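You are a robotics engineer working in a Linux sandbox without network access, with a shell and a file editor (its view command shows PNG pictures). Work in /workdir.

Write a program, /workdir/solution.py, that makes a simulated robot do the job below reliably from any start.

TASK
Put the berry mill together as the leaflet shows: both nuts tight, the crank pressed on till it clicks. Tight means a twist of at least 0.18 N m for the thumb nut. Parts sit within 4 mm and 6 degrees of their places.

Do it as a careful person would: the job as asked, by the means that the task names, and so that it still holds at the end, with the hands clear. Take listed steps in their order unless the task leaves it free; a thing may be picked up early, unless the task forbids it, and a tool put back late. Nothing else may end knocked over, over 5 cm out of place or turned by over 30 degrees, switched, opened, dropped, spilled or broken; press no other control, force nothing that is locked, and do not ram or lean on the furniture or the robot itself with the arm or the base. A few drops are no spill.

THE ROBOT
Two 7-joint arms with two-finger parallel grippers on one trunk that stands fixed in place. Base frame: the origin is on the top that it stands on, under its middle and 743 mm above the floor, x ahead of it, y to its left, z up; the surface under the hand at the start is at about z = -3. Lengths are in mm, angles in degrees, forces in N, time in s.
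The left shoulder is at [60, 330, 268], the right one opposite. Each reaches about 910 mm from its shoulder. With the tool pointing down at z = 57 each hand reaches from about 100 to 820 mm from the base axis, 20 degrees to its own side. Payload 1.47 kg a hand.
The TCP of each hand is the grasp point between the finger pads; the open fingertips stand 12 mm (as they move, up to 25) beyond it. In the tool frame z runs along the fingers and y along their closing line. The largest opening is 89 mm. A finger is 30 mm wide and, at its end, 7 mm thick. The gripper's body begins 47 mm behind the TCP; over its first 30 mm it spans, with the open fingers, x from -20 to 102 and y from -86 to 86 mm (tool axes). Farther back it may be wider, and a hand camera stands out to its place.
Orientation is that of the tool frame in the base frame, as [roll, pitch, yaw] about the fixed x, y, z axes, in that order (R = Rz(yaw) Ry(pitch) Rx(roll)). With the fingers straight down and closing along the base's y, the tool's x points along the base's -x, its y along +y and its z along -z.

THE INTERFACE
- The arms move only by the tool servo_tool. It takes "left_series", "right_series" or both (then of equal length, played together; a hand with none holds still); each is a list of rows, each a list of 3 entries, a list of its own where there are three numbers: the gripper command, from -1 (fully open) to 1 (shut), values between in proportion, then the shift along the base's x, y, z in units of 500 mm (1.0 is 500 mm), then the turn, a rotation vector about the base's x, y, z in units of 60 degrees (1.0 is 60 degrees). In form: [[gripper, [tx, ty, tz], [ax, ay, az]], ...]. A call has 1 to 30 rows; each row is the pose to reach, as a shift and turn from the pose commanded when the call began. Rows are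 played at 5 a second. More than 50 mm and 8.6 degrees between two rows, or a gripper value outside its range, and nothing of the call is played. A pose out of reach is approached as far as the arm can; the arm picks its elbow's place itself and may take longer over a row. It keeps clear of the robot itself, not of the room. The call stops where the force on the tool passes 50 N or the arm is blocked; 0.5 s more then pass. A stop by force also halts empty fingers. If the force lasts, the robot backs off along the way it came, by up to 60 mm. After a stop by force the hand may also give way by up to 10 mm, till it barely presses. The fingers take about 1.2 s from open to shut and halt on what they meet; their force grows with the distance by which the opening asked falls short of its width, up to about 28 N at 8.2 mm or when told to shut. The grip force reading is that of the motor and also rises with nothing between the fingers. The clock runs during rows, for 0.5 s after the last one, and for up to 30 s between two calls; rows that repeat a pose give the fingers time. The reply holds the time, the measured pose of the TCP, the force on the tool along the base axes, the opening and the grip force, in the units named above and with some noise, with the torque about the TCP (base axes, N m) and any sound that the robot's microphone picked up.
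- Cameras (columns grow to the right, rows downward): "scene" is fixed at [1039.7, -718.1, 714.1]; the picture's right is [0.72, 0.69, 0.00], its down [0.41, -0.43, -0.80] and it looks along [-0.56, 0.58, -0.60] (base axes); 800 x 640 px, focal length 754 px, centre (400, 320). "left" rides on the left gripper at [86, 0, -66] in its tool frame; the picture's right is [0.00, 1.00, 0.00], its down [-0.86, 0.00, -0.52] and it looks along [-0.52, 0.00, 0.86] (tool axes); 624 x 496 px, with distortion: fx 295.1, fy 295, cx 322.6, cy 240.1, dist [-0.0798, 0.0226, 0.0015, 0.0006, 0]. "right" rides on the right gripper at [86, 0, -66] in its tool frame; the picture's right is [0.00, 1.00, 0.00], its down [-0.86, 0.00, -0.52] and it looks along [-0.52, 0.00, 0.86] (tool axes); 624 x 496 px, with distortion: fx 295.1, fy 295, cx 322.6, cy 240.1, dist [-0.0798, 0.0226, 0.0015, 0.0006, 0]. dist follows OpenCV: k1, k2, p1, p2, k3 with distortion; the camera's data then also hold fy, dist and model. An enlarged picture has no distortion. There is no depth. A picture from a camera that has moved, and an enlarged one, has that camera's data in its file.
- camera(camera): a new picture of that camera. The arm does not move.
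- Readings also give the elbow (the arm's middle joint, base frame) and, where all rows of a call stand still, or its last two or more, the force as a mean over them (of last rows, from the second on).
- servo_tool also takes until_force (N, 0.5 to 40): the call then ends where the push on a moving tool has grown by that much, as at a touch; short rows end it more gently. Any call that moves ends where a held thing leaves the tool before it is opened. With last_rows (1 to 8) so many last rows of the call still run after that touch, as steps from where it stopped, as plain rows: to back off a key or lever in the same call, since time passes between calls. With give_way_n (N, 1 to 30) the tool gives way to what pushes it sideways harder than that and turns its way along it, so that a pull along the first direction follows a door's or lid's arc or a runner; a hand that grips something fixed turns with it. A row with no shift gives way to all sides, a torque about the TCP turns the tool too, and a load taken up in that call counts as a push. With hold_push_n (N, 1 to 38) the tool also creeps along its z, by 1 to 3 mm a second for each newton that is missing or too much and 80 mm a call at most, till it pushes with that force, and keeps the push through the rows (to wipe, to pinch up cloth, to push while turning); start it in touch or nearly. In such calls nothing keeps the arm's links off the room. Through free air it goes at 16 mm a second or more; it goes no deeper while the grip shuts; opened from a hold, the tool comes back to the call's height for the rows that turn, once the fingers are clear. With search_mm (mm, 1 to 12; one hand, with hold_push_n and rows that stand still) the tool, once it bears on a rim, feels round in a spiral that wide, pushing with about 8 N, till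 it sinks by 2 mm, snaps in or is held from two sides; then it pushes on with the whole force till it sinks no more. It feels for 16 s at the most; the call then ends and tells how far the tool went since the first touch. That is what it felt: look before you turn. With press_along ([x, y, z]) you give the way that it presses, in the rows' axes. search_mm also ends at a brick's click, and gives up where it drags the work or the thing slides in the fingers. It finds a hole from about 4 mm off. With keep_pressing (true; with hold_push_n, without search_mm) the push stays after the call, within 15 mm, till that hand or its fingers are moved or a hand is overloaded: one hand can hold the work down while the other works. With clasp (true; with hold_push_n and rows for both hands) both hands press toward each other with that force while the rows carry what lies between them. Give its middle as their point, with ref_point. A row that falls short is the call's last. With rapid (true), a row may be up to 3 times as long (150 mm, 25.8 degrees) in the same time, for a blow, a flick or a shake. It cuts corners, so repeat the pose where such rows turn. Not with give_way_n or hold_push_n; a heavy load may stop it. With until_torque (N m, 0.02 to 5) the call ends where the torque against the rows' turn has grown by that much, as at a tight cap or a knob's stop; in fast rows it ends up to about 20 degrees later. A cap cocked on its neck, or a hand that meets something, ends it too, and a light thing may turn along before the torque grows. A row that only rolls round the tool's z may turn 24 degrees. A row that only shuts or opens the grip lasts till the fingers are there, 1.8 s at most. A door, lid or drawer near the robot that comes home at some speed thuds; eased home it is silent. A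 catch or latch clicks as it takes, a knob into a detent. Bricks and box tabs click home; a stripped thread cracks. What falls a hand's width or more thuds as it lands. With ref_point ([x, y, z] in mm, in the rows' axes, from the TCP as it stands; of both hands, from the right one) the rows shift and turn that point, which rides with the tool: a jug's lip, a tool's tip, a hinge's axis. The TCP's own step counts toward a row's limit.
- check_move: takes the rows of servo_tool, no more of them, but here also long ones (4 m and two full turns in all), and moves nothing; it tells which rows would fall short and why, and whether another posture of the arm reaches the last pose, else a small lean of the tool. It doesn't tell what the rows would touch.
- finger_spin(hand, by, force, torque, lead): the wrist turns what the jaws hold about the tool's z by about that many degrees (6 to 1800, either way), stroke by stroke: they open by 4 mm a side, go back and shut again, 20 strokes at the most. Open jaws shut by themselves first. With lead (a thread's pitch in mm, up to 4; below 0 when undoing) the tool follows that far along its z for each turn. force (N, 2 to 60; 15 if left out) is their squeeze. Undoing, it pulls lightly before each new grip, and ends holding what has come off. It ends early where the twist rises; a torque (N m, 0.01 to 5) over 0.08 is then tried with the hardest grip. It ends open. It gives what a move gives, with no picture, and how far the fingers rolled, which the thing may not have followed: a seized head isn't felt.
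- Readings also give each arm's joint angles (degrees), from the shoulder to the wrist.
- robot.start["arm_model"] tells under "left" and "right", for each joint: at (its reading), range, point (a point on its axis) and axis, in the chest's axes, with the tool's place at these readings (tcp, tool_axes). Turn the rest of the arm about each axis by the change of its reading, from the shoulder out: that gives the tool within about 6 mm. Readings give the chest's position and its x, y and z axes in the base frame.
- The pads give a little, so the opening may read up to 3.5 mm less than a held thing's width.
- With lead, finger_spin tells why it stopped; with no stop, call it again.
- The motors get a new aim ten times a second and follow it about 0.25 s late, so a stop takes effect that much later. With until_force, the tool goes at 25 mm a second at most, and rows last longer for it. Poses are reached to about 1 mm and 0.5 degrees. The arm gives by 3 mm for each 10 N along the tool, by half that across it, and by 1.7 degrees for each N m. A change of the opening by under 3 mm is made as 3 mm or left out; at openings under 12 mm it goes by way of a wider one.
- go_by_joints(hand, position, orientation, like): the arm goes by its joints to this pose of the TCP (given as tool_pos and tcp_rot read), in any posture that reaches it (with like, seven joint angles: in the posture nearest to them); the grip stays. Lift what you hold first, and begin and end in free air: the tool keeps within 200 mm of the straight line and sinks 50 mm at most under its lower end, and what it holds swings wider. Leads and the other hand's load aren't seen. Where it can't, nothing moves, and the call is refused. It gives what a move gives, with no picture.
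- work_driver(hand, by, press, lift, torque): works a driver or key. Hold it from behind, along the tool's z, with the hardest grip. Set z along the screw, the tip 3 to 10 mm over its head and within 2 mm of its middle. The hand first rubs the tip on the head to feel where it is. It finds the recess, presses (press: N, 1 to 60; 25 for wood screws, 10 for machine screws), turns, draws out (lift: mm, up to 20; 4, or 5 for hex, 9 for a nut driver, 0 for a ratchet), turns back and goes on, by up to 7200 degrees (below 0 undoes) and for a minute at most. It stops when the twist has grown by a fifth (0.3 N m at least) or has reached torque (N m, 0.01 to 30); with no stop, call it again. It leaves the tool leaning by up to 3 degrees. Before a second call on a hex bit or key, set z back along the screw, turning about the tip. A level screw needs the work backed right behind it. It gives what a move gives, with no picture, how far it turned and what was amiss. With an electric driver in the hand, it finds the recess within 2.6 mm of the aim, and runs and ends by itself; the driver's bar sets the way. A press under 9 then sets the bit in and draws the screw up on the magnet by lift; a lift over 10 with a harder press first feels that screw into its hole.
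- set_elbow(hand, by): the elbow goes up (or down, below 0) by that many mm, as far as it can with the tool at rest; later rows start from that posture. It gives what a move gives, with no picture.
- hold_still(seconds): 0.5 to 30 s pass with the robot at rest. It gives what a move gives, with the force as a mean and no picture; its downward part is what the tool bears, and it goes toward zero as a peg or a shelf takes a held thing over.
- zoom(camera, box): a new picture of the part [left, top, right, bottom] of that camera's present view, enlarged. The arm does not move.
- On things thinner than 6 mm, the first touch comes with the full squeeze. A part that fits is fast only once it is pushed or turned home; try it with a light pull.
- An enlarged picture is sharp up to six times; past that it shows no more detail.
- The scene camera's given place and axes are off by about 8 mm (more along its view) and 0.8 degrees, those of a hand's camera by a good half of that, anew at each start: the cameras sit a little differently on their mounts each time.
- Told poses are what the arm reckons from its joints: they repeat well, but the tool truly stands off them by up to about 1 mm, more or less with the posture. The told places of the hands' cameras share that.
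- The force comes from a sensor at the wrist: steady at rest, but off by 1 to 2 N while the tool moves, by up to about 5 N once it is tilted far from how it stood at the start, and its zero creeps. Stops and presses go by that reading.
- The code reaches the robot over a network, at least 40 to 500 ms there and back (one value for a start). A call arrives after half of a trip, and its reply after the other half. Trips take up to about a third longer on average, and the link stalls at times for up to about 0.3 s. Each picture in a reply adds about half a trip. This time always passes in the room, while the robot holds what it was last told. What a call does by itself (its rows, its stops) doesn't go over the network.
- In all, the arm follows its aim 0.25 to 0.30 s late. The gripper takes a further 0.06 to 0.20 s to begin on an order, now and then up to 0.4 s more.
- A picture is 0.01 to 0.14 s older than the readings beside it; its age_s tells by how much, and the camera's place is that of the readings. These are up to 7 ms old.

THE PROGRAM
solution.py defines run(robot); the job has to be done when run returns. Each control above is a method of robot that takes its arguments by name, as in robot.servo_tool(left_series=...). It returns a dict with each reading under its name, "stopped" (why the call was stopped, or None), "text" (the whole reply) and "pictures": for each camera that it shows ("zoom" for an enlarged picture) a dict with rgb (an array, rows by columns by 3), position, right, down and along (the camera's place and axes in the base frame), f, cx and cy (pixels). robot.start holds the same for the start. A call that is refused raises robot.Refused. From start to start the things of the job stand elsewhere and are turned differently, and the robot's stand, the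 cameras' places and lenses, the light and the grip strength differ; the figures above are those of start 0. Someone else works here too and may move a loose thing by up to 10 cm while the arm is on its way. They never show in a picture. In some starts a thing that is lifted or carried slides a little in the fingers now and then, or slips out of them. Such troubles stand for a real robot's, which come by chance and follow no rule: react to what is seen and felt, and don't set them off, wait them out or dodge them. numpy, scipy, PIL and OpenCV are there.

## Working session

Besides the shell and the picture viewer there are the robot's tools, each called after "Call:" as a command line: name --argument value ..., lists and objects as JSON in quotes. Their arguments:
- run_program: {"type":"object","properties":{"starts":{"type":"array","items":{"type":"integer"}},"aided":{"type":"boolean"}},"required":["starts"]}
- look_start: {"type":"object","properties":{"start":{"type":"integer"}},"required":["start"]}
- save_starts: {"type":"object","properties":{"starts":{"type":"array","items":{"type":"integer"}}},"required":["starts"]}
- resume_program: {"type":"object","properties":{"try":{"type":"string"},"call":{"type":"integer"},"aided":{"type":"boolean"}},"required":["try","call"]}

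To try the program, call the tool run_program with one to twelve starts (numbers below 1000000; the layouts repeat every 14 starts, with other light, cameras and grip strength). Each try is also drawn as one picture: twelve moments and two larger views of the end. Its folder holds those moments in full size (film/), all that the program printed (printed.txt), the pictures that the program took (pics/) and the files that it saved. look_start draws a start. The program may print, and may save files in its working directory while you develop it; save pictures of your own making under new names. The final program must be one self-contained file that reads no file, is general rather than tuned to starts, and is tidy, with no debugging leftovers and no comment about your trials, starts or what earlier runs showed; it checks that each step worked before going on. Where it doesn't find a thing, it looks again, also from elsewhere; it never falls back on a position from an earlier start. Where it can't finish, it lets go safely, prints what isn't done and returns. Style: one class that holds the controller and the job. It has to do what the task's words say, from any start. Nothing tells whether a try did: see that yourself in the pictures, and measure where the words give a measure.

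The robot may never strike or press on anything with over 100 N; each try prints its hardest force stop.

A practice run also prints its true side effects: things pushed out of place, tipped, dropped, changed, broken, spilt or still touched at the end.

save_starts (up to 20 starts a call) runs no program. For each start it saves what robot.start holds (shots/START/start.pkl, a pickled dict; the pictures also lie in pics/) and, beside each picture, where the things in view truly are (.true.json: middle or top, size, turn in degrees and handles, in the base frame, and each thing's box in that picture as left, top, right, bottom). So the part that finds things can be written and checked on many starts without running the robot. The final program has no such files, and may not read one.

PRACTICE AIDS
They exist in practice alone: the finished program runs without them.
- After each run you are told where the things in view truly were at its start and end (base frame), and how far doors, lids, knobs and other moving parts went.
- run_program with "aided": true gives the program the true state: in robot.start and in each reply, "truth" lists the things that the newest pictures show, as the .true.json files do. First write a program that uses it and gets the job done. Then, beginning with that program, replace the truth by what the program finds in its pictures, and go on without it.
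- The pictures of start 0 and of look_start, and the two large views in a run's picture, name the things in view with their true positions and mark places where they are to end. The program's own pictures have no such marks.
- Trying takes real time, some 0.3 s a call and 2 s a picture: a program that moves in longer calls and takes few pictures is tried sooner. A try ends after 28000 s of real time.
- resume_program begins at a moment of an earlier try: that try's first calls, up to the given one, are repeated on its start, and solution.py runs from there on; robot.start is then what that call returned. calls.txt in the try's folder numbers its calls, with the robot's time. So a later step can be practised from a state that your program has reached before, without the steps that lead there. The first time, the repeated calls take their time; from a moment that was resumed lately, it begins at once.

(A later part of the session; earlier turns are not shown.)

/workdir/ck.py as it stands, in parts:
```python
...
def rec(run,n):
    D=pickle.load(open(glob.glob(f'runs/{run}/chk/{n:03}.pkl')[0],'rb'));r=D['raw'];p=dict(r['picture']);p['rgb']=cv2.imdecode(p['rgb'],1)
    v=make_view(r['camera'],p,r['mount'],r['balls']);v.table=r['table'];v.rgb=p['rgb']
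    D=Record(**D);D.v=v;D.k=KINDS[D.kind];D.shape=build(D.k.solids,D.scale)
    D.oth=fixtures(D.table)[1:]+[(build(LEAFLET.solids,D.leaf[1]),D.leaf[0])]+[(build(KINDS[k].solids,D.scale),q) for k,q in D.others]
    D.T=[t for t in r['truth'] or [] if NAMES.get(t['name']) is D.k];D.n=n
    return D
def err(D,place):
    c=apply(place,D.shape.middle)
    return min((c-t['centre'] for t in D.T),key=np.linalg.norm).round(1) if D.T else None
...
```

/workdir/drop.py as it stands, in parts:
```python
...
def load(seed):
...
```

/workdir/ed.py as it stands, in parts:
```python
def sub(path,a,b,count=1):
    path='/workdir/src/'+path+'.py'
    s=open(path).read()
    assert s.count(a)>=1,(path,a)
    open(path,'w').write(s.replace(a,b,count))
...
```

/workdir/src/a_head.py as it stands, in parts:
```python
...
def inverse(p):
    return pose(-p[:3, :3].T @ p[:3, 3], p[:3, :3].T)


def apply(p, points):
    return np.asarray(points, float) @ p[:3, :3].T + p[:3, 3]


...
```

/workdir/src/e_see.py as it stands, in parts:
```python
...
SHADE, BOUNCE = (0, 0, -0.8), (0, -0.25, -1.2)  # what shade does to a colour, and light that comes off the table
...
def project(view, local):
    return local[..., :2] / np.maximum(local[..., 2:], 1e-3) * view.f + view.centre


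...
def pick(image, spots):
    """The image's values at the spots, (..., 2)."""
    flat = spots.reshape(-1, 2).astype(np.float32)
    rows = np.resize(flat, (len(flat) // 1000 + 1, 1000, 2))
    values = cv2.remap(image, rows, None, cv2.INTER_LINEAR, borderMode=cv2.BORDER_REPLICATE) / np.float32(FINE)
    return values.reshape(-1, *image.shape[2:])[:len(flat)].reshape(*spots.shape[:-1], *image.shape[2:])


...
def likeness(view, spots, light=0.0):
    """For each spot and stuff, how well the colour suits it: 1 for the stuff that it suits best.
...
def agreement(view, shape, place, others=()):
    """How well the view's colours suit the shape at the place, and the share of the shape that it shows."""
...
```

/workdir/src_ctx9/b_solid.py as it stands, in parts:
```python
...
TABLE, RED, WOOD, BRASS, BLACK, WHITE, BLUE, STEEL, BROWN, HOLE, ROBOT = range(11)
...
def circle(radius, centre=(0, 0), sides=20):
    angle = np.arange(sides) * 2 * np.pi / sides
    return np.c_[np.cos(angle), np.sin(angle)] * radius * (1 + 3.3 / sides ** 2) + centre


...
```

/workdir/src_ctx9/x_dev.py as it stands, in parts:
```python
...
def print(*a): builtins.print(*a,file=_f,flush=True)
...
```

View /workdir/v/a.png

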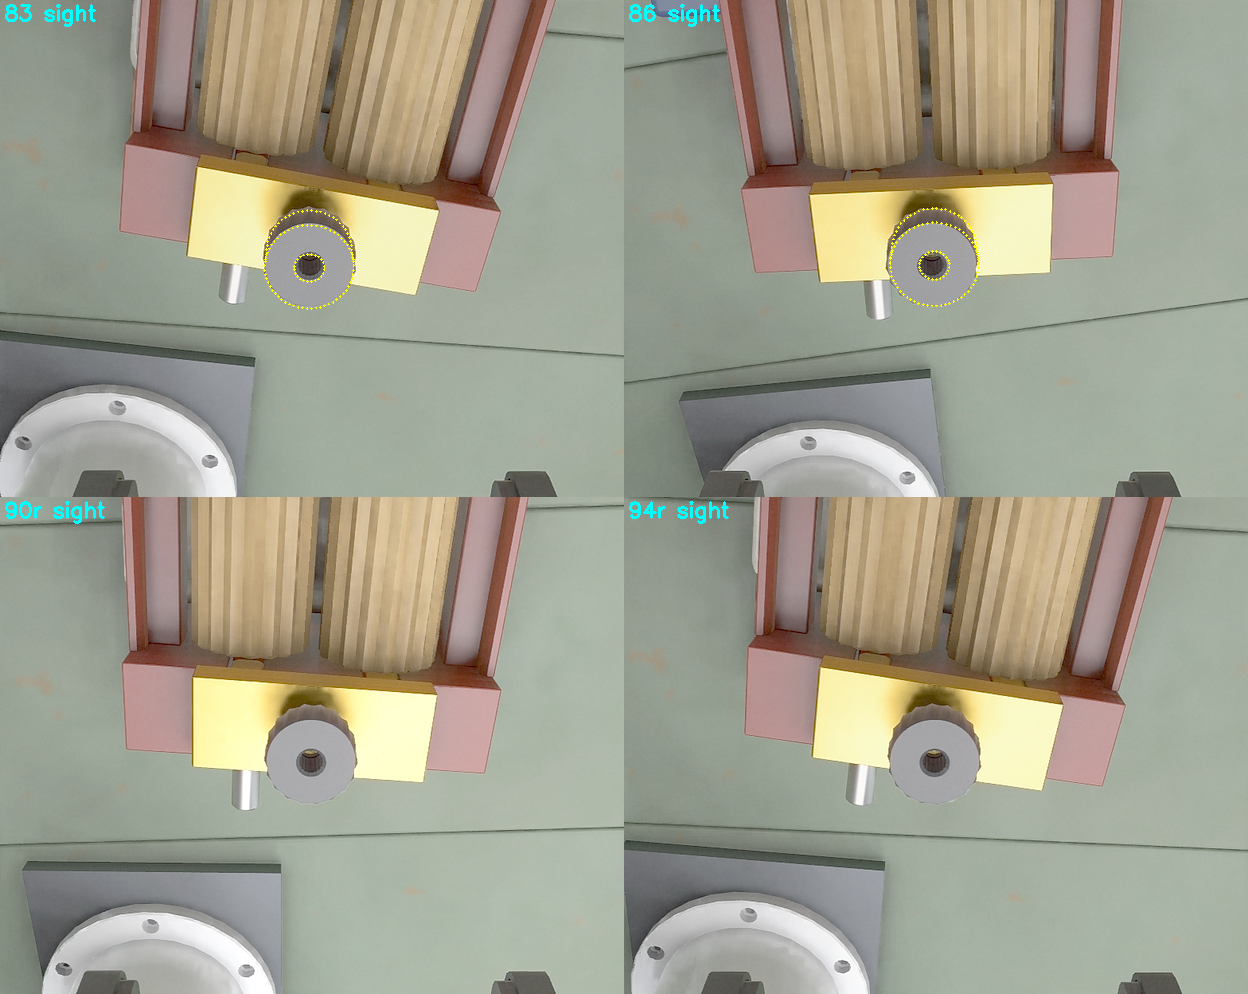

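```bash
cd /workdir && cat src/e_see.py
```

```text
# ------------------------------------------------------------------ seeing

# The stuffs' colours against the table's, as log(R/G), log(B/G), log(brightness): middles, then spreads.
COLOURS = np.array([
    (0.00, 0.00, -0.05, 0.03, 0.035, 0.45), (0.82, -0.03, -0.80, 0.19, 0.25, 0.55),
    (0.35, -0.22, -0.02, 0.07, 0.13, 0.42), (0.32, -0.60, -0.15, 0.09, 0.26, 0.50),
    (0.09, 0.18, -0.82, 0.05, 0.08, 0.40), (0.125, 0.10, 0.35, 0.04, 0.08, 0.35),
    (-0.07, 0.49, -0.25, 0.09, 0.12, 0.45), (0.10, 0.13, 0.20, 0.05, 0.07, 0.60),
    (0.29, -0.04, -0.36, 0.055, 0.09, 0.30), (0.09, 0.18, -0.85, 0.05, 0.08, 0.45)], np.float32)
SHADE, BOUNCE = (0, 0, -0.8), (0, -0.25, -1.2)  # what shade does to a colour, and light that comes off the table
WIDE_REACHES = (16, 12, 8, 6, 4, 3, 2)
GRIPPER_EDGE = 0.75  # the slope below a hand camera's axis from which on it sees only the gripper's body
FINE = 2000  # pictures are kept as whole numbers, in so many steps to the unit


def make_view(camera, picture, mount, balls):
    """An undistorted picture with its camera's pose, and the depth at which the robot's balls cover it."""
    told = pose(picture["position"], np.array([picture["right"], picture["down"], picture["along"]]).T)
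    rgb = picture["rgb"].astype(np.float32)
    level = np.log(cv2.GaussianBlur(rgb, (0, 0), 1.0) + 6)
    tint = np.dstack([level[..., 0] - level[..., 1], level[..., 2] - level[..., 1], level.mean(2)])
    view = Record(camera=camera, told=told, place=told @ mount, f=picture["f"], table=None,
                  centre=np.array([picture["cx"], picture["cy"]]) - 0.5, size=np.array(rgb.shape[1::-1]),
                  tint=np.int16(FINE * tint), smooth=np.int16(FINE * cv2.GaussianBlur(np.sqrt(rgb), (0, 0), 0.8)),
                  robot=np.full(rgb.shape[:2], 30000, np.int16))
    centres = apply(inverse(view.place), balls[:, :3])
    for i in np.argsort(-centres[:, 2]):
        radius = balls[i, 3] + 0.015 * np.linalg.norm(centres[i])
        rim = centres[i] + circle(radius, sides=10) @ across(centres[i])[:2]
        if rim[:, 2].min() > 3:
            outline = np.clip(project(view, rim), -2e4, 2e4).astype(np.int32)
            cv2.fillConvexPoly(view.robot, outline, float(centres[i, 2] - balls[i, 3] / 2))
    if camera in HANDS:
        view.robot[max(int(view.centre[1] + GRIPPER_EDGE * view.f), 0):] = 0
    return view


def across(direction):
    """Three unit rows: two across the direction and one along it."""
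    along = unit(np.asarray(direction, float))
    first = unit(np.cross(along, X if abs(along[0]) < 0.8 else Y))
    return np.array([first, np.cross(along, first), along])


def project(view, local):
    return local[..., :2] / np.maximum(local[..., 2:], 1e-3) * view.f + view.centre


def rays_to(view, spots):
    return np.c_[(spots - view.centre) / view.f, np.ones(len(spots))]


def pick(image, spots):
    """The image's values at the spots, (..., 2)."""
    flat = spots.reshape(-1, 2).astype(np.float32)
    rows = np.resize(flat, (len(flat) // 1000 + 1, 1000, 2))
    values = cv2.remap(image, rows, None, cv2.INTER_LINEAR, borderMode=cv2.BORDER_REPLICATE) / np.float32(FINE)
    return values.reshape(-1, *image.shape[2:])[:len(flat)].reshape(*spots.shape[:-1], *image.shape[2:])


def in_sight(view, local, border=2):
    """Which points, in the camera's frame, lie in the picture and are not behind the robot."""
    spots = project(view, local)
    within = ((spots > border) & (spots < view.size - 1 - border)).all(-1) & (local[..., 2] > 20)
    columns, rows = np.clip(np.round(spots), 0, view.size - 1).astype(int).T
    return within & (view.robot[rows, columns] > local[..., 2])


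def table_tint(view, table):
    """The greenest of the common colours where the view meets the table top, or None."""
    local = apply(inverse(view.place), plan_grid((400, 0, table), 75, 8.0))
    tint = pick(view.tint, project(view, local))[in_sight(view, local)]
    if len(tint) < 300:
        return None
    counts, reds, blues = np.histogram2d(tint[:, 0], tint[:, 1], 80, ((-0.5, 0.3), (-0.7, 0.1)))
    counts = ndimage.gaussian_filter(counts, 1.5)
    peaks = np.argwhere((counts == ndimage.maximum_filter(counts, 7)) & (counts > 0.2 * counts.max()))
    red, blue = min(peaks, key=lambda peak: 2 * peak[0] + peak[1])
    return np.median(tint[np.hypot(tint[:, 0] - reds[red], tint[:, 1] - blues[blue]) < 0.05], axis=0)


def likeness(view, spots, light=0.0):
    """For each spot and stuff, how well the colour suits it: 1 for the stuff that it suits best.
    Wood may be as yellow as brass, and brass may glint white."""
    tint = pick(view.tint, spots) - (view.table + light).astype(np.float32)
    misfit = (((tint[..., None, :] - COLOURS[:, :3]) / COLOURS[:, 3:]) ** 2).sum(-1)
    suits = np.exp((misfit.min(-1, keepdims=True) - misfit) / 5).astype(np.float32)
    suits[..., WOOD] = np.maximum(suits[..., WOOD], 0.85 * suits[..., BRASS] * (tint[..., 0] > 0.2))
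    suits[..., BRASS] = np.maximum(suits[..., BRASS], 0.75 * suits[..., WHITE] * (tint[..., 2] > 0.35))
    return suits


def plan_grid(middle, half, step):
    """A level square of (2 half + 1)^2 points, x in the outer order."""
    line = np.arange(-half, half + 1) * step
    return np.stack(np.meshgrid(line, line, [0.0], indexing="ij"), -1).reshape(-1, 3) + middle


def plan_view(view, grid, bodies):
    """The picture laid onto a grid: likenesses (n, n, stuffs) and where neither robot nor bodies show."""
    side, local = int(np.sqrt(len(grid))), apply(inverse(view.place), grid)
    seen, origin = in_sight(view, local), view.place[:3, 3]
    colours = np.zeros((len(grid), len(COLOURS)), np.float32)
    colours[seen] = likeness(view, project(view, local[seen]))
    covered = np.zeros(len(grid), bool)
    covered[seen] = cast(bodies, origin, grid[seen] - origin)[3] >= 0
    seen = seen.reshape(side, side) & ~ndimage.binary_dilation(covered.reshape(side, side))
    return colours.reshape(side, side, -1) * seen[..., None], seen.astype(np.float32)


def table_outline(views, table):
    """The convex outline of the table top, as far as the views show it."""
    grid = plan_grid((350, 0, table), 110, 10.0)
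    green = np.max([ndimage.binary_opening(plan_view(view, grid, ())[0][..., TABLE] > 0.9) for view in views], 0)
    patches = ndimage.label(ndimage.binary_opening(green, iterations=2))[0].ravel()
    sizes = np.bincount(patches, patches > 0)
    return cv2.convexHull(grid[sizes[patches] > 0.2 * sizes.max(), :2].astype(np.float32))


def inside(outline, spot):
    """How far the spot lies inside the outline; below 0 outside."""
    return cv2.pointPolygonTest(outline, (float(spot[0]), float(spot[1])), True)


def likely_spots(views, shape, bodies, middle, reach):
    """Places where the views show a patch of the shape's main stuff amid the table, the best first."""
    step = max(shape.radius / 8, reach / 150)
    grid = plan_grid(middle, int(reach / step), step)
    total, weight, size = 0.0, 0.5, shape.radius / step
    for view in views:
        colours, seen = plan_view(view, grid, bodies)
        near, wide = (ndimage.gaussian_filter(seen, share * size) for share in (0.35, 1.1))
        patch = ndimage.gaussian_filter(colours[..., shape.stuff[0]], 0.35 * size)
        table = ndimage.gaussian_filter(colours[..., TABLE], 1.1 * size) / np.maximum(wide, 0.1)
        total, weight = total + patch * np.minimum(table * 2, 1), weight + near
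    score = total / weight
    peaks = np.flatnonzero((score == ndimage.maximum_filter(score, int(size) + 2)) & (score > 0.06))
    return grid[peaks[np.argsort(-score.ravel()[peaks])]]


def match(views, shape, places, slack, bodies):
    """Slides the shape, in each of the places, up to `slack` over the table; the best score and place."""
    step, half = shape.radius / 13, 22
    middle, spare = np.mean([apply(place, shape.middle) for place in places], axis=0), int(slack / step) + 1
    inner, side = plan_grid(middle, half, step), 2 * half + 1
    laid = [(view, *plan_view(view, plan_grid(middle, half + spare, step), bodies)) for view in views]
    worth = [seen[half:-half, half:-half].mean() * unit(view.place[:3, 3] - middle)[2] for view, _, seen in laid]
    laid = [laid[i] for i in np.argsort(worth)[::-1][:3]]
    main, best = shape.stuff[0], (0.0, places[0])
    for place in places:
        suits, asked = 0.0, 0.0
        for view, colours, seen in laid:
            origin = view.place[:3, 3]
            _, _, stuff, owner = (array.reshape(side, side, -1)[..., 0]
                                  for array in cast([(shape, place)], origin, inner - origin))
            body = owner >= 0
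            ring = ndimage.binary_dilation(body, iterations=2) & ~body
            foreign = np.maximum(colours[..., main], 0.6 * (seen - colours[..., TABLE]))
            asked = asked + slide(foreign, ring) + 0.15 * body.sum() / len(laid)
            for each in np.unique(stuff[body]):
                patch = (stuff == each) * (body.sum() / (stuff == each).sum()) ** 0.25
                suits, asked = suits + slide(colours[..., each], patch), asked + slide(seen, patch)
        score = suits / (asked + 1e-6) * 1.15
        if score.max() > best[0]:
            offset = (np.array(np.unravel_index(score.argmax(), score.shape)) - spare) * step
            best = float(score.max()), moved(place, (*offset, 0))
    return best


def slide(image, template):
    return cv2.matchTemplate(np.ascontiguousarray(image), template.astype(np.float32), cv2.TM_CCORR)


def resting(shape, down, yaw, spot, table):
    """The shape lying on the table with its side `down` below and its middle over the spot."""
    rotation = Rotation.align_vectors([-Z], [down])[0].as_matrix()
    place = turn(Z, yaw) @ pose(rotation=rotation)
    middle = apply(place, shape.middle)
    return moved(place, (spot[0] - middle[0], spot[1] - middle[1], table - bottom(shape, place)))


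def search(views, kind, shape, down, level, spot, bodies):
    """The best score and place for such a thing near the spot, lying on its side `down` at the level."""
    period = 360 / len(kind.twins) if abs(down[2]) == 1 else 360
    places = [resting(shape, down, yaw, spot, level) for yaw in np.arange(0, period, 20)]
    score, place = match(views, shape, places, shape.radius * 0.7, bodies)
    if score < 0.25:
        return score, place
    return match(views, shape, [spun(shape, place, yaw) for yaw in range(-12, 13, 4)], shape.radius * 0.2, bodies)


def spun(shape, place, yaw):
    """The place turned about the upright through the shape's middle."""
    pivot = pose(apply(place, shape.middle))
    return pivot @ turn(Z, yaw) @ inverse(pivot) @ place


def find_leaflet(views, table, bodies):
    """The leaflet, from the notch that it cuts into the table and from its printed pictures: score and place."""
    step, half, spare = 10.0, 115, 30
    low = [plan_view(view, plan_grid((350, 0, table), half, step), bodies) for view in views]
    green = np.max([colours[..., TABLE] for colours, _ in low], axis=0)
    ground = 2 * green - np.max([seen for _, seen in low], axis=0)
    prints = {}
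    for height, view in itertools.product(PRINTED, views):
        local = apply(inverse(view.place), plan_grid((350, 0, table + height), half, step))
        red = pick(view.tint, project(view, local))[:, 0] - view.table[0]
        red = (red * in_sight(view, local)).reshape(green.shape)
        ink, paper = ndimage.uniform_filter(1.0 * (red > 0.21), 3), 1.0 * (abs(red - 0.13) < 0.07)
        prints.setdefault(height, []).append((ink, ndimage.uniform_filter(paper, 2)))
    cells, best = plan_grid((0, 0, 0), spare, step), (-np.inf, None)
    for yaw in range(0, 360, 3):
        x, y, _ = apply(turn(Z, -yaw), cells).T.reshape(3, 2 * spare + 1, -1)

        def mean(inner, outer, near, far):
            area = (abs(x) >= inner) & (abs(x) < outer) & (y > near) & (y < far)
            return slide(ground, area / area.sum())

        def at(image, *offset):
            return np.roll(image, -np.round(apply(turn(Z, yaw), (*offset, 0))[:2] / step).astype(int), (0, 1))

        score = mean(0, 220, -136, -100) - mean(0, 200, -92, 0) + mean(222, 270, -110, -50) / 2
        for height, columns in PRINTED.items():
            marks = np.max([ink * at(paper, 52, 0) * at(paper, -52, 0) for ink, paper in prints[height]], axis=0)
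            marks, back = ndimage.maximum_filter(marks, 2), 141 * height / 265 - 96
            score += 0.6 * sum(at(marks, along, back) for along in columns)[spare:-spare, spare:-spare]
        if score.max() > best[0]:
            offset = (np.array(np.unravel_index(score.argmax(), score.shape)) - (half - spare)) * step
            best = float(score.max()), shift(350 + offset[0], offset[1], table) @ turn(Z, yaw)
    return best


def find_table_end(views, leaflet, bodies):
    """The pose of the table's edge behind the leaflet: x runs along it and y away from the table."""
    grid = plan_grid((0, -150, 0), 170, 5.0)
    laid = [plan_view(view, apply(leaflet, grid), bodies) for view in views]
    green = ndimage.binary_opening(np.max([colours[..., TABLE] > 0.9 for colours, _ in laid], axis=0), iterations=2)
    beyond = np.max([seen for _, seen in laid], axis=0).astype(bool) & ~green
    border = grid[(green & ndimage.binary_dilation(ndimage.binary_opening(beyond, iterations=2))).ravel()]

    def sharpness(yaw):
        counts = [np.histogram(line, 400, (-1200, 1200))[0] * 1.0 for line in apply(turn(Z, -yaw), border).T[:2]]
        return (ndimage.gaussian_filter1d(counts, 1.0) ** 2).sum() * (1 - (yaw / 25) ** 2)

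    square = turn(Z, max(np.arange(-12, 12.1, 0.5), key=sharpness))
    depth = apply(inverse(square), grid)[:, 1].reshape(green.shape)
    end = max(range(90, 131, 5), key=lambda end: (green.astype(float) - beyond)[(depth > 60) & (depth < end)].sum())
    return leaflet @ square @ shift(y=end)


def edge_points(view, shape, local, others, spacing=6.0):
    """Points of the shape (at `local` in the camera's frame) on edges that should show, and their pixel normals."""
    front = (shape.normals @ inverse(local)[:3, 3] > shape.levels)[shape.faces]
    ends = shape.corners[shape.edges[(front[:, 0] != front[:, 1]) | (front[:, 0] & ~shape.smooth)]]
    spans = np.diff(project(view, apply(local, ends)), axis=1)[:, 0]
    counts = np.minimum(np.linalg.norm(spans, axis=1) / spacing + 0.7, 60).astype(int)
    share = np.concatenate([(np.arange(count) + 0.5) / max(count, 1) for count in counts])[:, None]
    ends, normals = np.repeat(ends, counts, 0), np.repeat(unit(spans)[:, ::-1] * (1, -1), counts, 0)
    points = ends[:, 0] * (1 - share) + ends[:, 1] * share
    shown = in_sight(view, apply(local, points), 6)
    points, normals = points[shown], normals[shown]
    spots = project(view, apply(local, points))
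    bodies = [(shape, local)] + [(other_shape, inverse(view.place) @ place) for other_shape, place in others]
    rays = rays_to(view, np.vstack([spots, spots + 1.5 * normals, spots - 1.5 * normals]))
    depth, facing, stuff, _ = (np.split(array, 3) for array in cast(bodies, np.zeros(3), rays))
    step = (stuff[1] != stuff[2]) | ((facing[1] * facing[2]).sum(1) < 0.9) | (abs(depth[1] - depth[2]) > 6)
    shown = step & (depth[0] > apply(local, points)[:, 2] - 0.8)
    return points[shown], normals[shown]


def edge_offsets(view, spots, normals, reach):
    """How far along each normal the most telling edge of the picture lies; nan where there is none."""
    steps = np.arange(-reach - 1, reach + 1.01, 0.5)
    lines = spots[:, None] + normals[:, None] * steps[:, None]
    profile = sum(pick(view.smooth, lines + normals[:, None, ::-1] * (side, -side)) for side in (-2, 0, 2)) / 3
    change = profile[:, 2:] - profile[:, :-2]
    slope = np.linalg.norm(change - 0.6 * change.mean(2, keepdims=True), axis=2)
    before, here, after, steps = slope[:, :-2], slope[:, 1:-1], slope[:, 2:], steps[2:-2]
    worth = np.where((here > before) & (here >= after), np.sqrt(here) * np.exp(-(steps / reach) ** 2), 0)
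    best = np.arange(len(spots)), worth.argmax(1)
    bend = np.minimum(before[best] - 2 * here[best] + after[best], -1e-6)
    return np.where(worth[best] > 0.225, steps[best[1]] + 0.25 * (before[best] - after[best]) / bend, np.nan)


def fit_edges(views, shape, model, spreads, others=(), reaches=(9, 6, 4, 3, 2)):
    """Adjusts numbers, each expected within its spread, till the shape at model(numbers, view), a pose in the
    camera's frame, lies on the pictures' edges. Returns them and the share of its edges that were found."""
    spreads, numbers, support = np.asarray(spreads, float), np.zeros(len(spreads)), 0.0
    for reach in reaches:
        pairs, asked = [], 0
        for view in views:
            local = model(numbers * spreads, view)
            points, normals = edge_points(view, shape, local, others)
            spots = project(view, apply(local, points))
            offsets = edge_offsets(view, spots, normals, reach) if len(points) else np.zeros(0)
            found, asked = np.isfinite(offsets), asked + len(points)
            pairs.append((view, points[found], normals[found], ((spots * normals).sum(1) + offsets)[found]))

        def misses(trial):
            return np.concatenate([(project(view, apply(model(trial * spreads, view), points)) * normals).sum(1) - at
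                                   for view, points, normals, at in pairs])

        miss = misses(numbers)
        if len(miss) < 8:
            return numbers * spreads, 0.0
        rates = np.column_stack([(misses(numbers + 0.01 * axis) - miss) / 0.01 for axis in np.eye(len(numbers))])
        step = np.zeros(len(numbers))
        for _ in range(6):
            weights = min(1, 60 * len(views) / len(miss)) / (1 + ((miss + rates @ step) / (reach / 3)) ** 2)
            weighted = rates.T * weights
            step = -np.linalg.solve(weighted @ rates + np.eye(len(step)), weighted @ miss + numbers)
        numbers, support = numbers + step, np.sum(abs(miss + rates @ step) < 1.5) / asked
    return numbers * spreads, support


def refine(views, shape, place, spreads, others=(), reaches=(9, 6, 4, 3, 2), pivot=None):
    """The place put right by the edges, free within the spreads along and about the pivot's axes; also the support."""
    pivot = pose(apply(place, shape.middle)) if pivot is None else pivot

    def placed(numbers):
        return pivot @ nudge(numbers) @ inverse(pivot) @ place

    numbers, support = fit_edges(views, shape, lambda numbers, view: inverse(view.place) @ placed(numbers),
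                                 spreads, others, reaches)
    return placed(numbers), support


def agreement(view, shape, place, others=()):
    """How well the view's colours suit the shape at the place, and the share of the shape that it shows."""
    origin = view.place[:3, 3]
    middle = apply(place, shape.middle)
    rays = plan_grid((0, 0, 0), 20, shape.radius / 18) @ across(middle - origin) + middle - origin
    depth, normals, stuff, owner = cast([(shape, place)], origin, rays)
    rays, depth, normals, stuff = (array[owner == 0] for array in (rays, depth, normals, stuff))
    local = (rays * depth[:, None]) @ view.place[:3, :3]
    shown = in_sight(view, local) & (cast(others, origin, rays)[0] > depth)
    if not shown.any():
        return 0.0, 0.0
    spots = project(view, local[shown])
    suits = np.max([likeness(view, spots), 0.8 * likeness(view, spots, SHADE),
                    0.8 * likeness(view, spots, BOUNCE) * (normals[shown, 2:] < 0.1)], axis=0)
    return suits[np.arange(len(spots)), stuff[shown]].mean(), shown.mean()


def nearest_views(views, spot, bodies):
    """The two views that show the spot largest, those of the hands before the fixed camera's."""
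    clear = [view for view in views if in_sight(view, apply(inverse(view.place), [spot]), 8)[0]
             and cast(bodies, view.place[:3, 3], (spot - view.place[:3, 3])[None])[0][0] > 1]
    return sorted(clear, key=lambda view: (view.camera not in HANDS, np.linalg.norm(spot - view.place[:3, 3])))[:2]


def suitability(views, shape, place, others):
    """How well the colours suit the shape at the place, over all that the views show of it."""
    suits, shown = np.array([agreement(view, shape, place, others) for view in views]).T
    return (suits @ shown) / (shown.sum() + 0.01)


def settle(views, shape, place, others, spread=6.0, level=True):
    """Fits a thing to the views that show it best: how well it suits, and its place.
    A level thing keeps its height and its tilt."""
    middle = apply(place, shape.middle)
    worth = np.array([agreement(view, shape, place, others)[1] * view.f / np.linalg.norm(middle - view.place[:3, 3])
                      * (1.0 if view.camera in HANDS else 0.2) for view in views])
    views = [views[i] for i in np.argsort(-worth)[:4] if worth[i] > 0.3 * worth.max()]
    if not views:
        return Record(rating=0.0, place=place)
    reaches = [reach for reach in WIDE_REACHES if reach <= max(worth.max() * spread * 1.5, 4)] + [2]
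    spreads = (spread, spread, 0.3, 0.2, 0.2, spread) if level else np.full(6, spread)
    place, support = refine(views, shape, place, spreads, others, reaches)
    return Record(rating=support * suitability(views, shape, place, others), place=place)


def by_evidence(views, shape, fits):
    """Fits of a thing on its different faces, the likeliest first: more edges at stake weigh more."""
    for fit in fits:
        edges = sum(len(edge_points(view, shape, inverse(view.place) @ fit.place, ())[0]) for view in views)
        fit.evidence = fit.rating * edges ** 0.35
    return sorted(fits, key=lambda fit: -fit.evidence)


def best_of(fits, margin=0.0):
    """The best of the fits; the first, unless another beats it by the margin."""
    fits = list(fits)
    return max(fits, key=lambda fit: fit.rating + margin * (fit is fits[0]), default=Record(rating=0.0, place=None))


def track(views, shape, place, others, spread):
    """Fits a thing near the place where it was; where that suits poorly, also from places round about."""
    fit = settle(views, shape, place, others, spread)
    offsets = circle(5, sides=6) if fit.rating < 0.6 else ()
    return best_of([fit] + [settle(views, shape, moved(place, (x, y, 0)), others, spread) for x, y in offsets], 0.1)


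def perch(views, shape, place, others):
    """Fits a thing that the first view shows at the place, but that may lie higher and askew on something."""
    ray = views[0].place[:3, 3] - apply(place, shape.middle)
    fits = [settle(views, shape, moved(place, lift * ray / ray[2]), others, 10, level=False)
            for lift in (3, 10, 18, 30)]
    again = settle(views, shape, best_of(fits).place, others, 10, level=False)
    return best_of([settle(views, shape, place, others), again] + fits, 0.12)


def fit_leaflet(views, guess, table, others):
    """The leaflet's place and scale, by its edges, and their support."""
    foot = moved(guess, (0, 0, table - guess[2, 3])) @ shift(y=-96)

    def placed(numbers):
        return foot @ shift(*numbers[:2]) @ turn(Z, numbers[2]) @ shift(y=96 * (1 + numbers[3]))

    def model(numbers, view):
        local = inverse(view.place) @ placed(numbers)
        return pose(local[:3, 3] / (1 + numbers[3]), local[:3, :3])

    numbers, support = fit_edges(views, build(LEAFLET.solids[:1]), model, (10, 10, 3, 0.04), others, (12, 9, 6, 4, 3))
    return Record(place=placed(numbers), scale=1 + numbers[3], support=support)
```

```bash
cd /workdir && export OMP_NUM_THREADS=1 OPENBLAS_NUM_THREADS=1 && grep -n "TABLE, \|STILL_THERE =\|SURE" src/a_head.py src/c_parts.py src/b_solid.py src/g_motion.py | head; cat > t80.py <<'E'
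exec(open('ck.py').read())
import os
out=[]
for run in sorted(os.listdir('runs')):
    if not run[:3] in ('039','042','046'): continue
    row=[]
    for f in sorted(glob.glob(f'runs/{run}/chk/*.pkl')):
        D0=pickle.load(open(f,'rb'))
        if D0['kind']!='nut': continue
        D=rec(run,int(f[-7:-4]))
        e=err(D,D.after)
        if e is None or np.linalg.norm(e)>2.5: continue
        a,s=agreement(D.v,D.shape,D.after,D.oth)
        if s<0.2: continue
        top=apply(D.after,circle(8,sides=16)+[0,0,D.shape.corners[:,2].max()])
        t=np.median(pick(D.v.tint,project(D.v,apply(inverse(D.v.place),top)))-D.v.table,0)
        row.append((round(float(a),2),D.n,D.tag,t.round(2).tolist()))
    row.sort();print(run,len(row),row[:2])
E
python t80.py
```

```text
src/b_solid.py:3:TABLE, RED, WOOD, BRASS, BLACK, WHITE, BLUE, STEEL, BROWN, HOLE, ROBOT = range(11)
src/g_motion.py:13:SURE, FAIRLY_SURE, STILL_THERE = 0.55, 0.4, 0.3  # how well edges and colours have to suit a thingTraceback (most recent call last):
  File "/workdir/t80.py", line 15, in <module>
    top=apply(D.after,circle(8,sides=16)+[0,0,D.shape.corners[:,2].max()])
                      ~~~~~~~~~~~~~~~~~~^~~~~~~~~~~~~~~~~~~~~~~~~~~~~~~~~
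ValueError: operands could not be broadcast together with shapes (16,2) (3,) 
```

```bash
cd /workdir && export OMP_NUM_THREADS=1 OPENBLAS_NUM_THREADS=1 && sed -i 's/circle(8,sides=16)+\[0,0,D.shape.corners\[:,2\].max()\]/np.c_[circle(8,sides=16),np.full(16,D.shape.corners[:,2].max())]/' t80.py && python t80.py | cut -c1-150
```

```text
039_start200 22 [(0.53, 72, 'sight', [0.10999999940395355, 0.23999999463558197, 0.029999999329447746]), (0.66, 87, 'sight', [0.10000000149011612, 0.21
039_start201 22 [(0.84, 112, 'sight', [0.05999999865889549, 0.15000000596046448, -0.28999999165534973]), (0.86, 98, 'sight', [0.05999999865889549, 0.1
039_start202 22 [(0.89, 70, 'sight', [0.10999999940395355, 0.20000000298023224, -0.3199999928474426]), (0.9, 84, 'sight', [0.10000000149011612, 0.2099
039_start203 22 [(0.86, 98, 'check_hold', [0.05999999865889549, 0.09000000357627869, -1.2599999904632568]), (0.87, 100, 'check_hold', [0.0500000007450
039_start204 22 [(0.84, 89, 'check_hold', [0.14000000059604645, 0.20000000298023224, -1.5]), (0.86, 77, 'check_hold', [0.14000000059604645, 0.21999999
039_start205 27 [(0.87, 19, 'check_hold', [0.07000000029802322, 0.17000000178813934, -1.3300000429153442]), (0.89, 18, 'sight', [0.10999999940395355, 
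039_start206 22 [(0.59, 89, 'sight', [0.10000000149011612, 0.23000000417232513, -0.009999999776482582]), (0.61, 75, 'sight', [0.09000000357627869, 0.2
039_start209 18 [(0.88, 91, 'check_hold', [0.09000000357627869, 0.20999999344348907, -1.2999999523162842]), (0.9, 99, 'sight', [0.07000000029802322, 0
042_start2807 2 [(0.47, 7, 'close', [0.05999999865889549, 0.15000000596046448, 0.05999999865889549]), (0.7, 8, 'close', [0.05999999865889549, 0.140000
042_start2808 24 [(0.3, 87, 'sight', [0.10000000149011612, 0.1899999976158142, 0.2199999988079071]), (0.33, 90, 'sight', [0.10000000149011612, 0.18999
042_start2809 4 [(0.83, 19, 'check_hold', [0.1599999964237213, 0.10999999940395355, -1.25]), (0.89, 8, 'close', [0.12999999523162842, 0.17000000178813
042_start2810 25 [(0.85, 92, 'check_hold', [0.07999999821186066, 0.18000000715255737, -1.3799999952316284]), (0.9, 71, 'check_hold', [0.05999999865889
042_start2811 20 [(0.79, 91, 'sight', [0.14000000059604645, 0.30000001192092896, -0.699999988079071]), (0.79, 105, 'sight', [0.12999999523162842, 0.30
042_start2812 22 [(0.78, 102, 'sight', [0.07999999821186066, 0.1899999976158142, -0.5400000214576721]), (0.79, 101, 'sight', [0.09000000357627869, 0.1
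042_start2813 2 [(0.96, 8, 'close', [0.09000000357627869, 0.25, -0.23000000417232513]), (0.98, 7, 'close', [0.09000000357627869, 0.23999999463558197, 
042_start2814 24 [(0.63, 90, 'sight', [0.10999999940395355, 0.14000000059604645, -0.23999999463558197]), (0.68, 70, 'sight', [0.12999999523162842, 0.1
046_start2807 25 [(0.47, 7, 'close', [0.05999999865889549, 0.15000000596046448, 0.05999999865889549]), (0.62, 117, 'sight', [0.05000000074505806, 0.14
046_start2813 22 [(0.86, 69, 'sight', [0.09000000357627869, 0.23999999463558197, -0.15000000596046448]), (0.86, 83, 'sight', [0.09000000357627869, 0.2
046_start2815 27 [(0.71, 103, 'sight', [0.07999999821186066, 0.17000000178813934, -0.25]), (0.78, 104, 'sight', [0.07000000029802322, 0.17000000178813
046_start2816 22 [(0.86, 7, 'close', [0.07000000029802322, 0.23999999463558197, -0.07999999821186066]), (0.92, 86, 'check_hold', [0.09000000357627869,
046_start2817 22 [(0.84, 86, 'seat', [0.14000000059604645, 0.28999999165534973, -0.25999999046325684]), (0.87, 84, 'sight', [0.12999999523162842, 0.27
046_start2818 22 [(0.47, 75, 'sight', [0.15000000596046448, 0.1899999976158142, -0.029999999329447746]), (0.54, 76, 'sight', [0.1599999964237213, 0.20
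046_start2819 22 [(0.84, 99, 'sight', [0.10000000149011612, 0.23000000417232513, -0.20999999344348907]), (0.86, 84, 'sight', [0.10999999940395355, 0.2
046_start2820 33 [(0.24, 90, 'sight', [0.11999999731779099, 0.1899999976158142, 0.28999999165534973]), (0.27, 94, 'sight', [0.11999999731779099, 0.189
```

```bash
cd /workdir && export OMP_NUM_THREADS=1 OPENBLAS_NUM_THREADS=1 && cp -r src src_ctx10 && python - <<'E'
from ed import *
sub('e_see','''    """How well the view's colours suit the shape at the place, and the share of the shape that it shows."""
''','''    """How well the view's colours suit the shape at the place, and the share of the shape that it shows.
    A black top may gleam like steel."""
''')
sub('e_see','''    spots = project(view, local[shown])
    suits = np.max([likeness(view, spots), 0.8 * likeness(view, spots, SHADE),
                    0.8 * likeness(view, spots, BOUNCE) * (normals[shown, 2:] < 0.1)], axis=0)
''','''    spots, upward = project(view, local[shown]), normals[shown, 2]
    suits = likeness(view, spots)
    suits[:, BLACK] = np.maximum(suits[:, BLACK], 0.7 * suits[:, STEEL] * (upward > 0.9))
    suits = np.max([suits, 0.8 * likeness(view, spots, SHADE),
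                    0.8 * likeness(view, spots, BOUNCE) * (upward[:, None] < 0.1)], axis=0)
''')
E
./mk.sh x_log.py; sed -i "s/row.sort();print(run,len(row),row\[:2\])/row.sort();print(run[4:],[r[0] for r in row[:3]],end='; ')/" t80.py; python t80.py; cat src/g_motion.py
```

```text
# -------------------------------------------------------------------- job

CAMERAS = (*HANDS, "scene")
SWIVELS = (0, 35, -35, 70, -70)
ARM_MARGIN = 12.0
MOST_ROWS = 30
FALLS_SHORT = "the tool falls short"
HARDEST = 5.5  # the cost of a step beyond which the frame is better moved
NUT_TORQUE = 0.3  # N m, well over the 0.18 that counts as tight
OVERVIEWS = [(150, -170), (450, -330), (720, -150)]
FURTHER_OVERVIEWS = [(600, -560), (200, -580), (450, -30), (20, -120), (900, -200)]
STEEP_DIPS, LOW_DIPS = (70, 55, 40), (55, 70, 40)  # angles below level to look at, the liked one first
SURE, FAIRLY_SURE, STILL_THERE = 0.55, 0.4, 0.3  # how well edges and colours have to suit a thing
SLIPS = [turn(Y, angle) for angle in (0, 6, -6, 13, -13)] + [shift(x=6), shift(x=-6), shift(z=6)]


def cheapest(ways):
    return sorted(ways, key=lambda way: way.cost)


def solid(things):
    return [(thing.shape, thing.place) for thing in things]


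class MillBuilder:
    """Controls the two arms and puts the mill together. A step that fails raises RuntimeError."""

    def __init__(self, robot):
        self.robot, self.now = robot, dict(robot.start)
        self.mishaps = (RuntimeError, ValueError, robot.Refused)
        self.opening = {hand: self.width(hand) for hand in HANDS}
        self.aim = {hand: self.tool(hand) for hand in HANDS}
        self.load = {hand: None for hand in HANDS}
        self.rest, self.first_figure = {}, np.vstack([self.figure(hand) for hand in HANDS])
        self.things, self.room = [], []
        self.table, self.scale = 0.0, USUAL_SCALE
        self.frame = self.outline = self.leaflet = self.wall = None
        self.views, self.floor = [], 285.0
        self.mounts = {camera: np.eye(4) for camera in CAMERAS}
        self.tints = {camera: [] for camera in CAMERAS}
        self.way_out = {hand: [] for hand in HANDS}
        self.out_of_reach = {hand: [] for hand in HANDS}
        self.heard, self.keep_clear = [], []
        self.random = np.random.default_rng(0)

    # ---------------------------------------------------------- readings

    def call(self, control, **arguments):
        reply = getattr(self.robot, control)(**arguments)
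        self.now.update(reply)
        self.heard += [line for line in reply["text"].splitlines() if line.startswith("heard")]
        for hand, thing in self.load.items():
            if thing:
                thing.place = self.tool(hand) @ thing.hold
                if "left the tool" in (reply.get("stopped") or ""):
                    self.aim[hand] = self.tool(hand)
                    self.feel_hold(hand)
                    raise RuntimeError(f"the {thing.kind.name} slid in the fingers")
        return reply

    def feel_hold(self, hand):
        """Breaks off if the fingers have closed too far to be holding their part."""
        thing = self.load[hand]
        if self.width(hand) < max(thing.grip.width * self.scale - 6, 0.3):
            self.miss(thing, "has slipped out of the fingers")

    def miss(self, thing, how):
        """Notes that a thing has to be looked for again, first on what is beneath it, and breaks off the step."""
        self.load = {hand: None if load is thing else load for hand, load in self.load.items()}
        middle = apply(thing.place, thing.shape.middle)
        ground = middle[2] - cast(self.bodies(thing), middle, -Z[None])[0][0]
        thing.place = moved(thing.place, min(max(ground, self.table) - bottom(thing.shape, thing.place), 0) * Z)
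        thing.lost = True
        raise RuntimeError(f"the {thing.kind.name} {how}")

    def tool(self, hand):
        rotation = Rotation.from_euler("xyz", self.now[hand + "_tcp_rot"], degrees=True)
        return pose(self.now[hand + "_tool_pos"], rotation.as_matrix())

    def joints(self, hand):
        return np.array(self.now[hand + "_joint angles"])

    def width(self, hand):
        return self.now[hand + "_grip_width"]

    def force(self, hand):
        return np.array(self.now[hand + "_force"])

    def unloaded(self, hand):
        """Where the tool would stand if nothing pushed it."""
        tool = self.tool(hand)
        return tool @ pose(-(self.force(hand) @ tool[:3, :3]) * (0.15, 0.15, 0.3))

    # -------------------------------------------------- what is in the way

    def bodies(self, *without):
        """The room and the things in it, but for those named and those in the hands."""
        return self.room + solid(thing for thing in self.things if thing not in (*without, *self.load.values()))

    def scenery(self, *without):
        """What may hide something in a picture."""
        return self.room[1:] + solid(thing for thing in self.things if thing not in without and not thing.lost)

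    def mill(self):
        """The frame and the parts that sit in it."""
        return [thing for thing in self.things if thing.seat is not None]

    def loose(self):
        return [thing for thing in self.things if thing.seat is None and thing.kind.seats]

    def gear(self, hand):
        """The gripper and what it holds, as balls in the tool frame."""
        balls, load = hand_balls(self.width(hand)), self.load[hand]
        if load:
            points = apply(load.hold, skin(load.shape))
            balls = np.vstack([balls, np.c_[points, np.full(len(points), 2.0)]])
        return balls

    def figure(self, hand, joints=None, loaded=True):
        """An arm with its column and gripper, as balls in the base frame."""
        frames = link_frames(hand, self.joints(hand) if joints is None else joints)
        gear = self.gear(hand) if loaded else hand_balls(self.width(hand))
        tool = self.tool(hand)[None] if joints is None else tool_of(*frames)
        return np.vstack([column(hand), np.c_[arm_centres(hand, *frames)[0], ARM_BALLS[:, 3]],
                          np.c_[carried(tool, gear)[0], gear[:, 3]]])

    def arm_gaps(self, hand, joints, bodies, partner, gear=None):
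        """For each posture, how much room the arm has to spare; with `gear`, the gripper too."""
        frames = link_frames(hand, joints)
        arm, radii = arm_centres(hand, *frames), ARM_BALLS[:, 3]
        balls = hand_balls(WIDEST) if gear is None else gear
        ends, own, fore = carried(tool_of(*frames), balls), column(hand), ARM_LINKS >= 3
        gaps = [body_gaps(arm[:, ARM_LINKS > 0], radii[ARM_LINKS > 0], bodies) - ARM_MARGIN,
                ball_gaps(arm, radii, partner[:, :3], partner[:, 3]) - ARM_MARGIN,
                ball_gaps(ends, balls[:, 3], partner[:, :3], partner[:, 3]) - ARM_MARGIN,
                ball_gaps(ends, balls[:, 3], own[:, :3], own[:, 3]) - ARM_MARGIN,
                ball_gaps(arm[:, fore], radii[fore], own[:, :3], own[:, 3]) - ARM_MARGIN,
                ball_gaps(ends, balls[:, 3], arm[:, ARM_LINKS < 4], radii[ARM_LINKS < 4]) - ARM_MARGIN,
                ball_gaps(arm[:, ARM_LINKS > 3], radii[ARM_LINKS > 3],
                          arm[:, ARM_LINKS < 2], radii[ARM_LINKS < 2]) - ARM_MARGIN]
        if gear is not None:
            gaps.append(body_gaps(ends, balls[:, 3], bodies))
        return np.min(gaps, axis=0)

    def postures(self, hand, chains, bodies, partner=None):
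        """For chains of tool poses (n, steps, 4, 4): costs (inf where none fits) and the postures along them."""
        partner = self.figure(other(hand), self.rest.get(other(hand))) if partner is None else partner
        tools = np.repeat(chains, len(SWIVELS), axis=0)
        found, costs = np.zeros((*tools.shape[:2], 7)), np.zeros(len(tools))
        alive = np.arange(len(tools))
        joints = seed_postures(hand, chains[:, 0], SWIVELS) if len(tools) else None
        for step in range(tools.shape[1]):
            if len(alive):
                joints, solved = solve_joints(hand, tools[alive, step], joints, wrap_wrist=step == 0)
                alive, joints = alive[solved], joints[solved]
            if len(alive):
                gaps = self.arm_gaps(hand, joints, bodies, partner)
                costs[alive] = np.maximum(costs[alive], awkwardness(joints) + 2 * np.clip(1 - gaps / 28, 0, 1))
                found[alive, step] = joints
                alive, joints = alive[gaps > 0], joints[gaps > 0]
        costs = np.where(np.isin(np.arange(len(tools)), alive), costs, np.inf).reshape(-1, len(SWIVELS))
        best = np.arange(len(chains)) * len(SWIVELS) + costs.argmin(1)
        return costs.min(1), found[best]

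    # ------------------------------------------------------------ moving

    def glide(self, hand, *poses, speed=120.0, wait=1, **options):
        """Moves the tool along straight lines at about `speed` mm a second; returns why it was stopped, if it was."""
        command, steps = float(np.clip(1 - 2 * self.opening[hand] / WIDEST, -1, 1)), []
        for last, goal in zip((self.aim[hand], *poses), poses):
            distance, angle = apart(last, goal)
            count = int(max(distance, angle * 6) / (speed / 5)) + 1
            steps += [blend(last, goal, number / count) for number in range(1, count + 1)]
        steps += steps[-1:] * wait
        for first in range(0, len(steps), MOST_ROWS):
            some = steps[first:first + MOST_ROWS]
            rows = [[command, (step[:3] / 500).tolist(), (step[3:] / 60).tolist()]
                    for step in (gap(self.aim[hand], each) for each in some)]
            stopped = self.call("servo_tool", **{hand + "_series": rows}, **options)["stopped"]
            if not (stopped or "hold_push_n" in options) and apart(self.unloaded(hand), some[-1])[0] > 10:
                stopped = FALLS_SHORT
                self.out_of_reach[hand].append(steps[-1])
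            self.aim[hand] = self.unloaded(hand) if stopped or "hold_push_n" in options else some[-1]
            if stopped:
                return stopped
        return None

    def touch(self, hand, goal, speed=25.0, force=3.0):
        """Moves the tool toward the goal; tells whether it met something, twice in the same place."""
        last = None
        while self.glide(hand, goal, speed=speed if last is None else min(speed, 12), until_force=force):
            if last is not None and apart(last, self.aim[hand])[0] < 1.5:
                return True
            last = self.aim[hand]
        return False

    def set_grip(self, hand, opening):
        if abs(opening - self.opening[hand]) > 0.5:
            self.opening[hand] = float(np.clip(opening, 0, WIDEST))
            self.glide(hand, self.aim[hand], wait=3 + int(abs(self.width(hand) - opening) / 14))

    def route(self, hand, goal):
        """Postures by which the arm gets to the goal posture through free air, or None."""
        start, bodies, gear = self.joints(hand), self.bodies(), self.gear(hand)
        partner = self.figure(other(hand))
        ends = np.array([start, goal])
        need = np.minimum(self.arm_gaps(hand, ends, bodies, partner, gear) - 2, 22)
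        upright = forward(hand, ends)[:, 2, 2].max() + (0.2 if self.load[hand] else 1.0)
        floor = min(self.floor, lowest(forward(hand, ends), gear).min()) - 8

        def free(joints):
            aside = np.linalg.norm((joints[:, None] - ends) * JOINT_WEIGHTS, axis=2)
            wanted = np.minimum((need + 1.5 * aside).min(1), np.maximum(need.min(), 0) + 22).clip(None, 22)
            tools = forward(hand, joints)
            return ((self.arm_gaps(hand, joints, bodies, partner, gear) >= np.minimum(wanted, eager))
                    & (tools[:, 2, 2] <= upright) & (lowest(tools, gear) > floor))

        for count, spread, links, eager in ((0, 0, 0, 22), (50, 14, 0, 22), (120, 25, 5, 12), (300, 45, 8, 4)):
            between = start + self.random.uniform(-0.1, 1.1, (count, 1)).clip(0, 1) * (goal - start)
            between += self.random.normal(0, spread, (count, 7)) * (1, 0.7, 0.7, 0.7, 0.4, 0.5, 1)
            between += self.random.uniform(0, 35, (count, 2)) @ [(0, -1, 0, 0, 0, 1, 0), (0, 0, 0, -1, 0, 1, 0)]
            between = np.vstack([between.clip(LOWEST, HIGHEST), escapes(hand, ends, count // 5, self.random)])
            path = shortest_path(np.vstack([ends, between[free(between)]]) if count else ends, links, free)
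            if path is not None:
                return path if len(path) < 4 else shortest_path(np.vstack([ends, path[1:-1]]), len(path), free)
        return None

    def swing(self, hand, goal):
        """One joint move. Where the robot will not make it, the tool is led along the same way."""
        tool = forward(hand, goal)[0]
        angles = Rotation.from_matrix(tool[:3, :3]).as_euler("xyz", degrees=True)
        try:
            stopped = self.call("go_by_joints", hand=hand, position=tool[:3, 3].tolist(),
                                orientation=angles.tolist(), like=goal.tolist())["stopped"]
            self.aim[hand] = self.tool(hand)
        except self.robot.Refused:
            stopped = self.glide(hand, *forward(hand, np.linspace(self.joints(hand), goal, 7)[1:]), speed=180)
        if stopped:
            raise RuntimeError(f"the {hand} arm was stopped on its way")

    def travel(self, hand, goal, needed=True):
        """Brings the arm to a posture through free air; tells whether there is a way, unless one is needed."""
        self.withdraw(hand)
        for _ in range(3):
            path = self.route(hand, goal)
            if path is None:
                break
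            for posture in (end for start, stop in zip(path, path[1:]) for end in legs(hand, start, stop)):
                self.swing(hand, posture)
                if np.abs(self.joints(hand) - posture).max() > 12:
                    break
            else:
                return True
        there = max(apart(self.tool(hand), forward(hand, goal)[0])) < 5
        if needed and not there:
            raise RuntimeError(f"the {hand} arm finds no free way")
        return there

    def choose_rest(self, hand):
        """A folded posture in which the arm leaves the table to the other one."""
        folds = np.array([(heading, lift, 0, elbow, 0, 180 - elbow - lift, 0) for heading in range(-100, 91, 10)
                          for lift, elbow in ((-50, 150), (-50, 125), (-30, 100), (-20, 80), (-5, 60))], float)
        gaps = self.arm_gaps(hand, folds, self.bodies(), column(other(hand)), hand_balls(WIDEST))
        inward, low = np.clip(folds[:, 0] / 60 + 0.6, 0, 1), np.maximum(620 - forward(hand, folds)[:, 2, 3], 0)
        worth = np.minimum(gaps, 22) - np.abs(folds[:, 0] + 70) / 30 + folds[:, 3] / 20 - inward * low / 30
        worth += np.minimum(-apply(inverse(self.wall), forward(hand, folds)[:, :3, 3])[:, 1], 220) / 15
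        self.rest[hand] = folds[worth.argmax()]

    def parked(self, hand):
        return np.abs(self.joints(hand) - self.rest[hand]).max() < 8

    def make_way_for(self, hand):
        """Parks the other arm."""
        if not self.parked(other(hand)):
            self.travel(other(hand), self.rest[other(hand)])

    def withdraw(self, hand):
        """Leads the tool back into free air by the way that was noted when it went in."""
        poses, self.way_out[hand] = self.way_out[hand], self.way_out[hand][-1:]
        if poses:
            self.glide(hand, *poses, speed=80)
        self.way_out[hand] = []

    def begin(self, ways, alone=True):
        """Brings a hand to the start of the first of the ways that it can get to; returns that way."""
        barred = []
        for way in ways:
            if len(barred) < 5 and all(np.abs(way.joints[0] - each).max() > 25 for each in barred):
                if alone:
                    self.make_way_for(way.hand)
                self.withdraw(way.hand)
                if not self.load[way.hand]:
                    self.set_grip(way.hand, way.opening)
                if self.travel(way.hand, way.joints[0], needed=False):
                    return way
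                barred.append(way.joints[0])
        raise RuntimeError("no hand finds a free way to the work")
Traceback (most recent call last):
  File "/workdir/t80.py", line 18, in <module>
    row.sort();print(run[4:],[r[0] for r in row[:3]],end='; ')
               ~~~~~^^^^^^^^^^^^^^^^^^^^^^^^^^^^^^^^^^^^^^^^^^
TypeError: print() got an unexpected keyword argument 'end'
```

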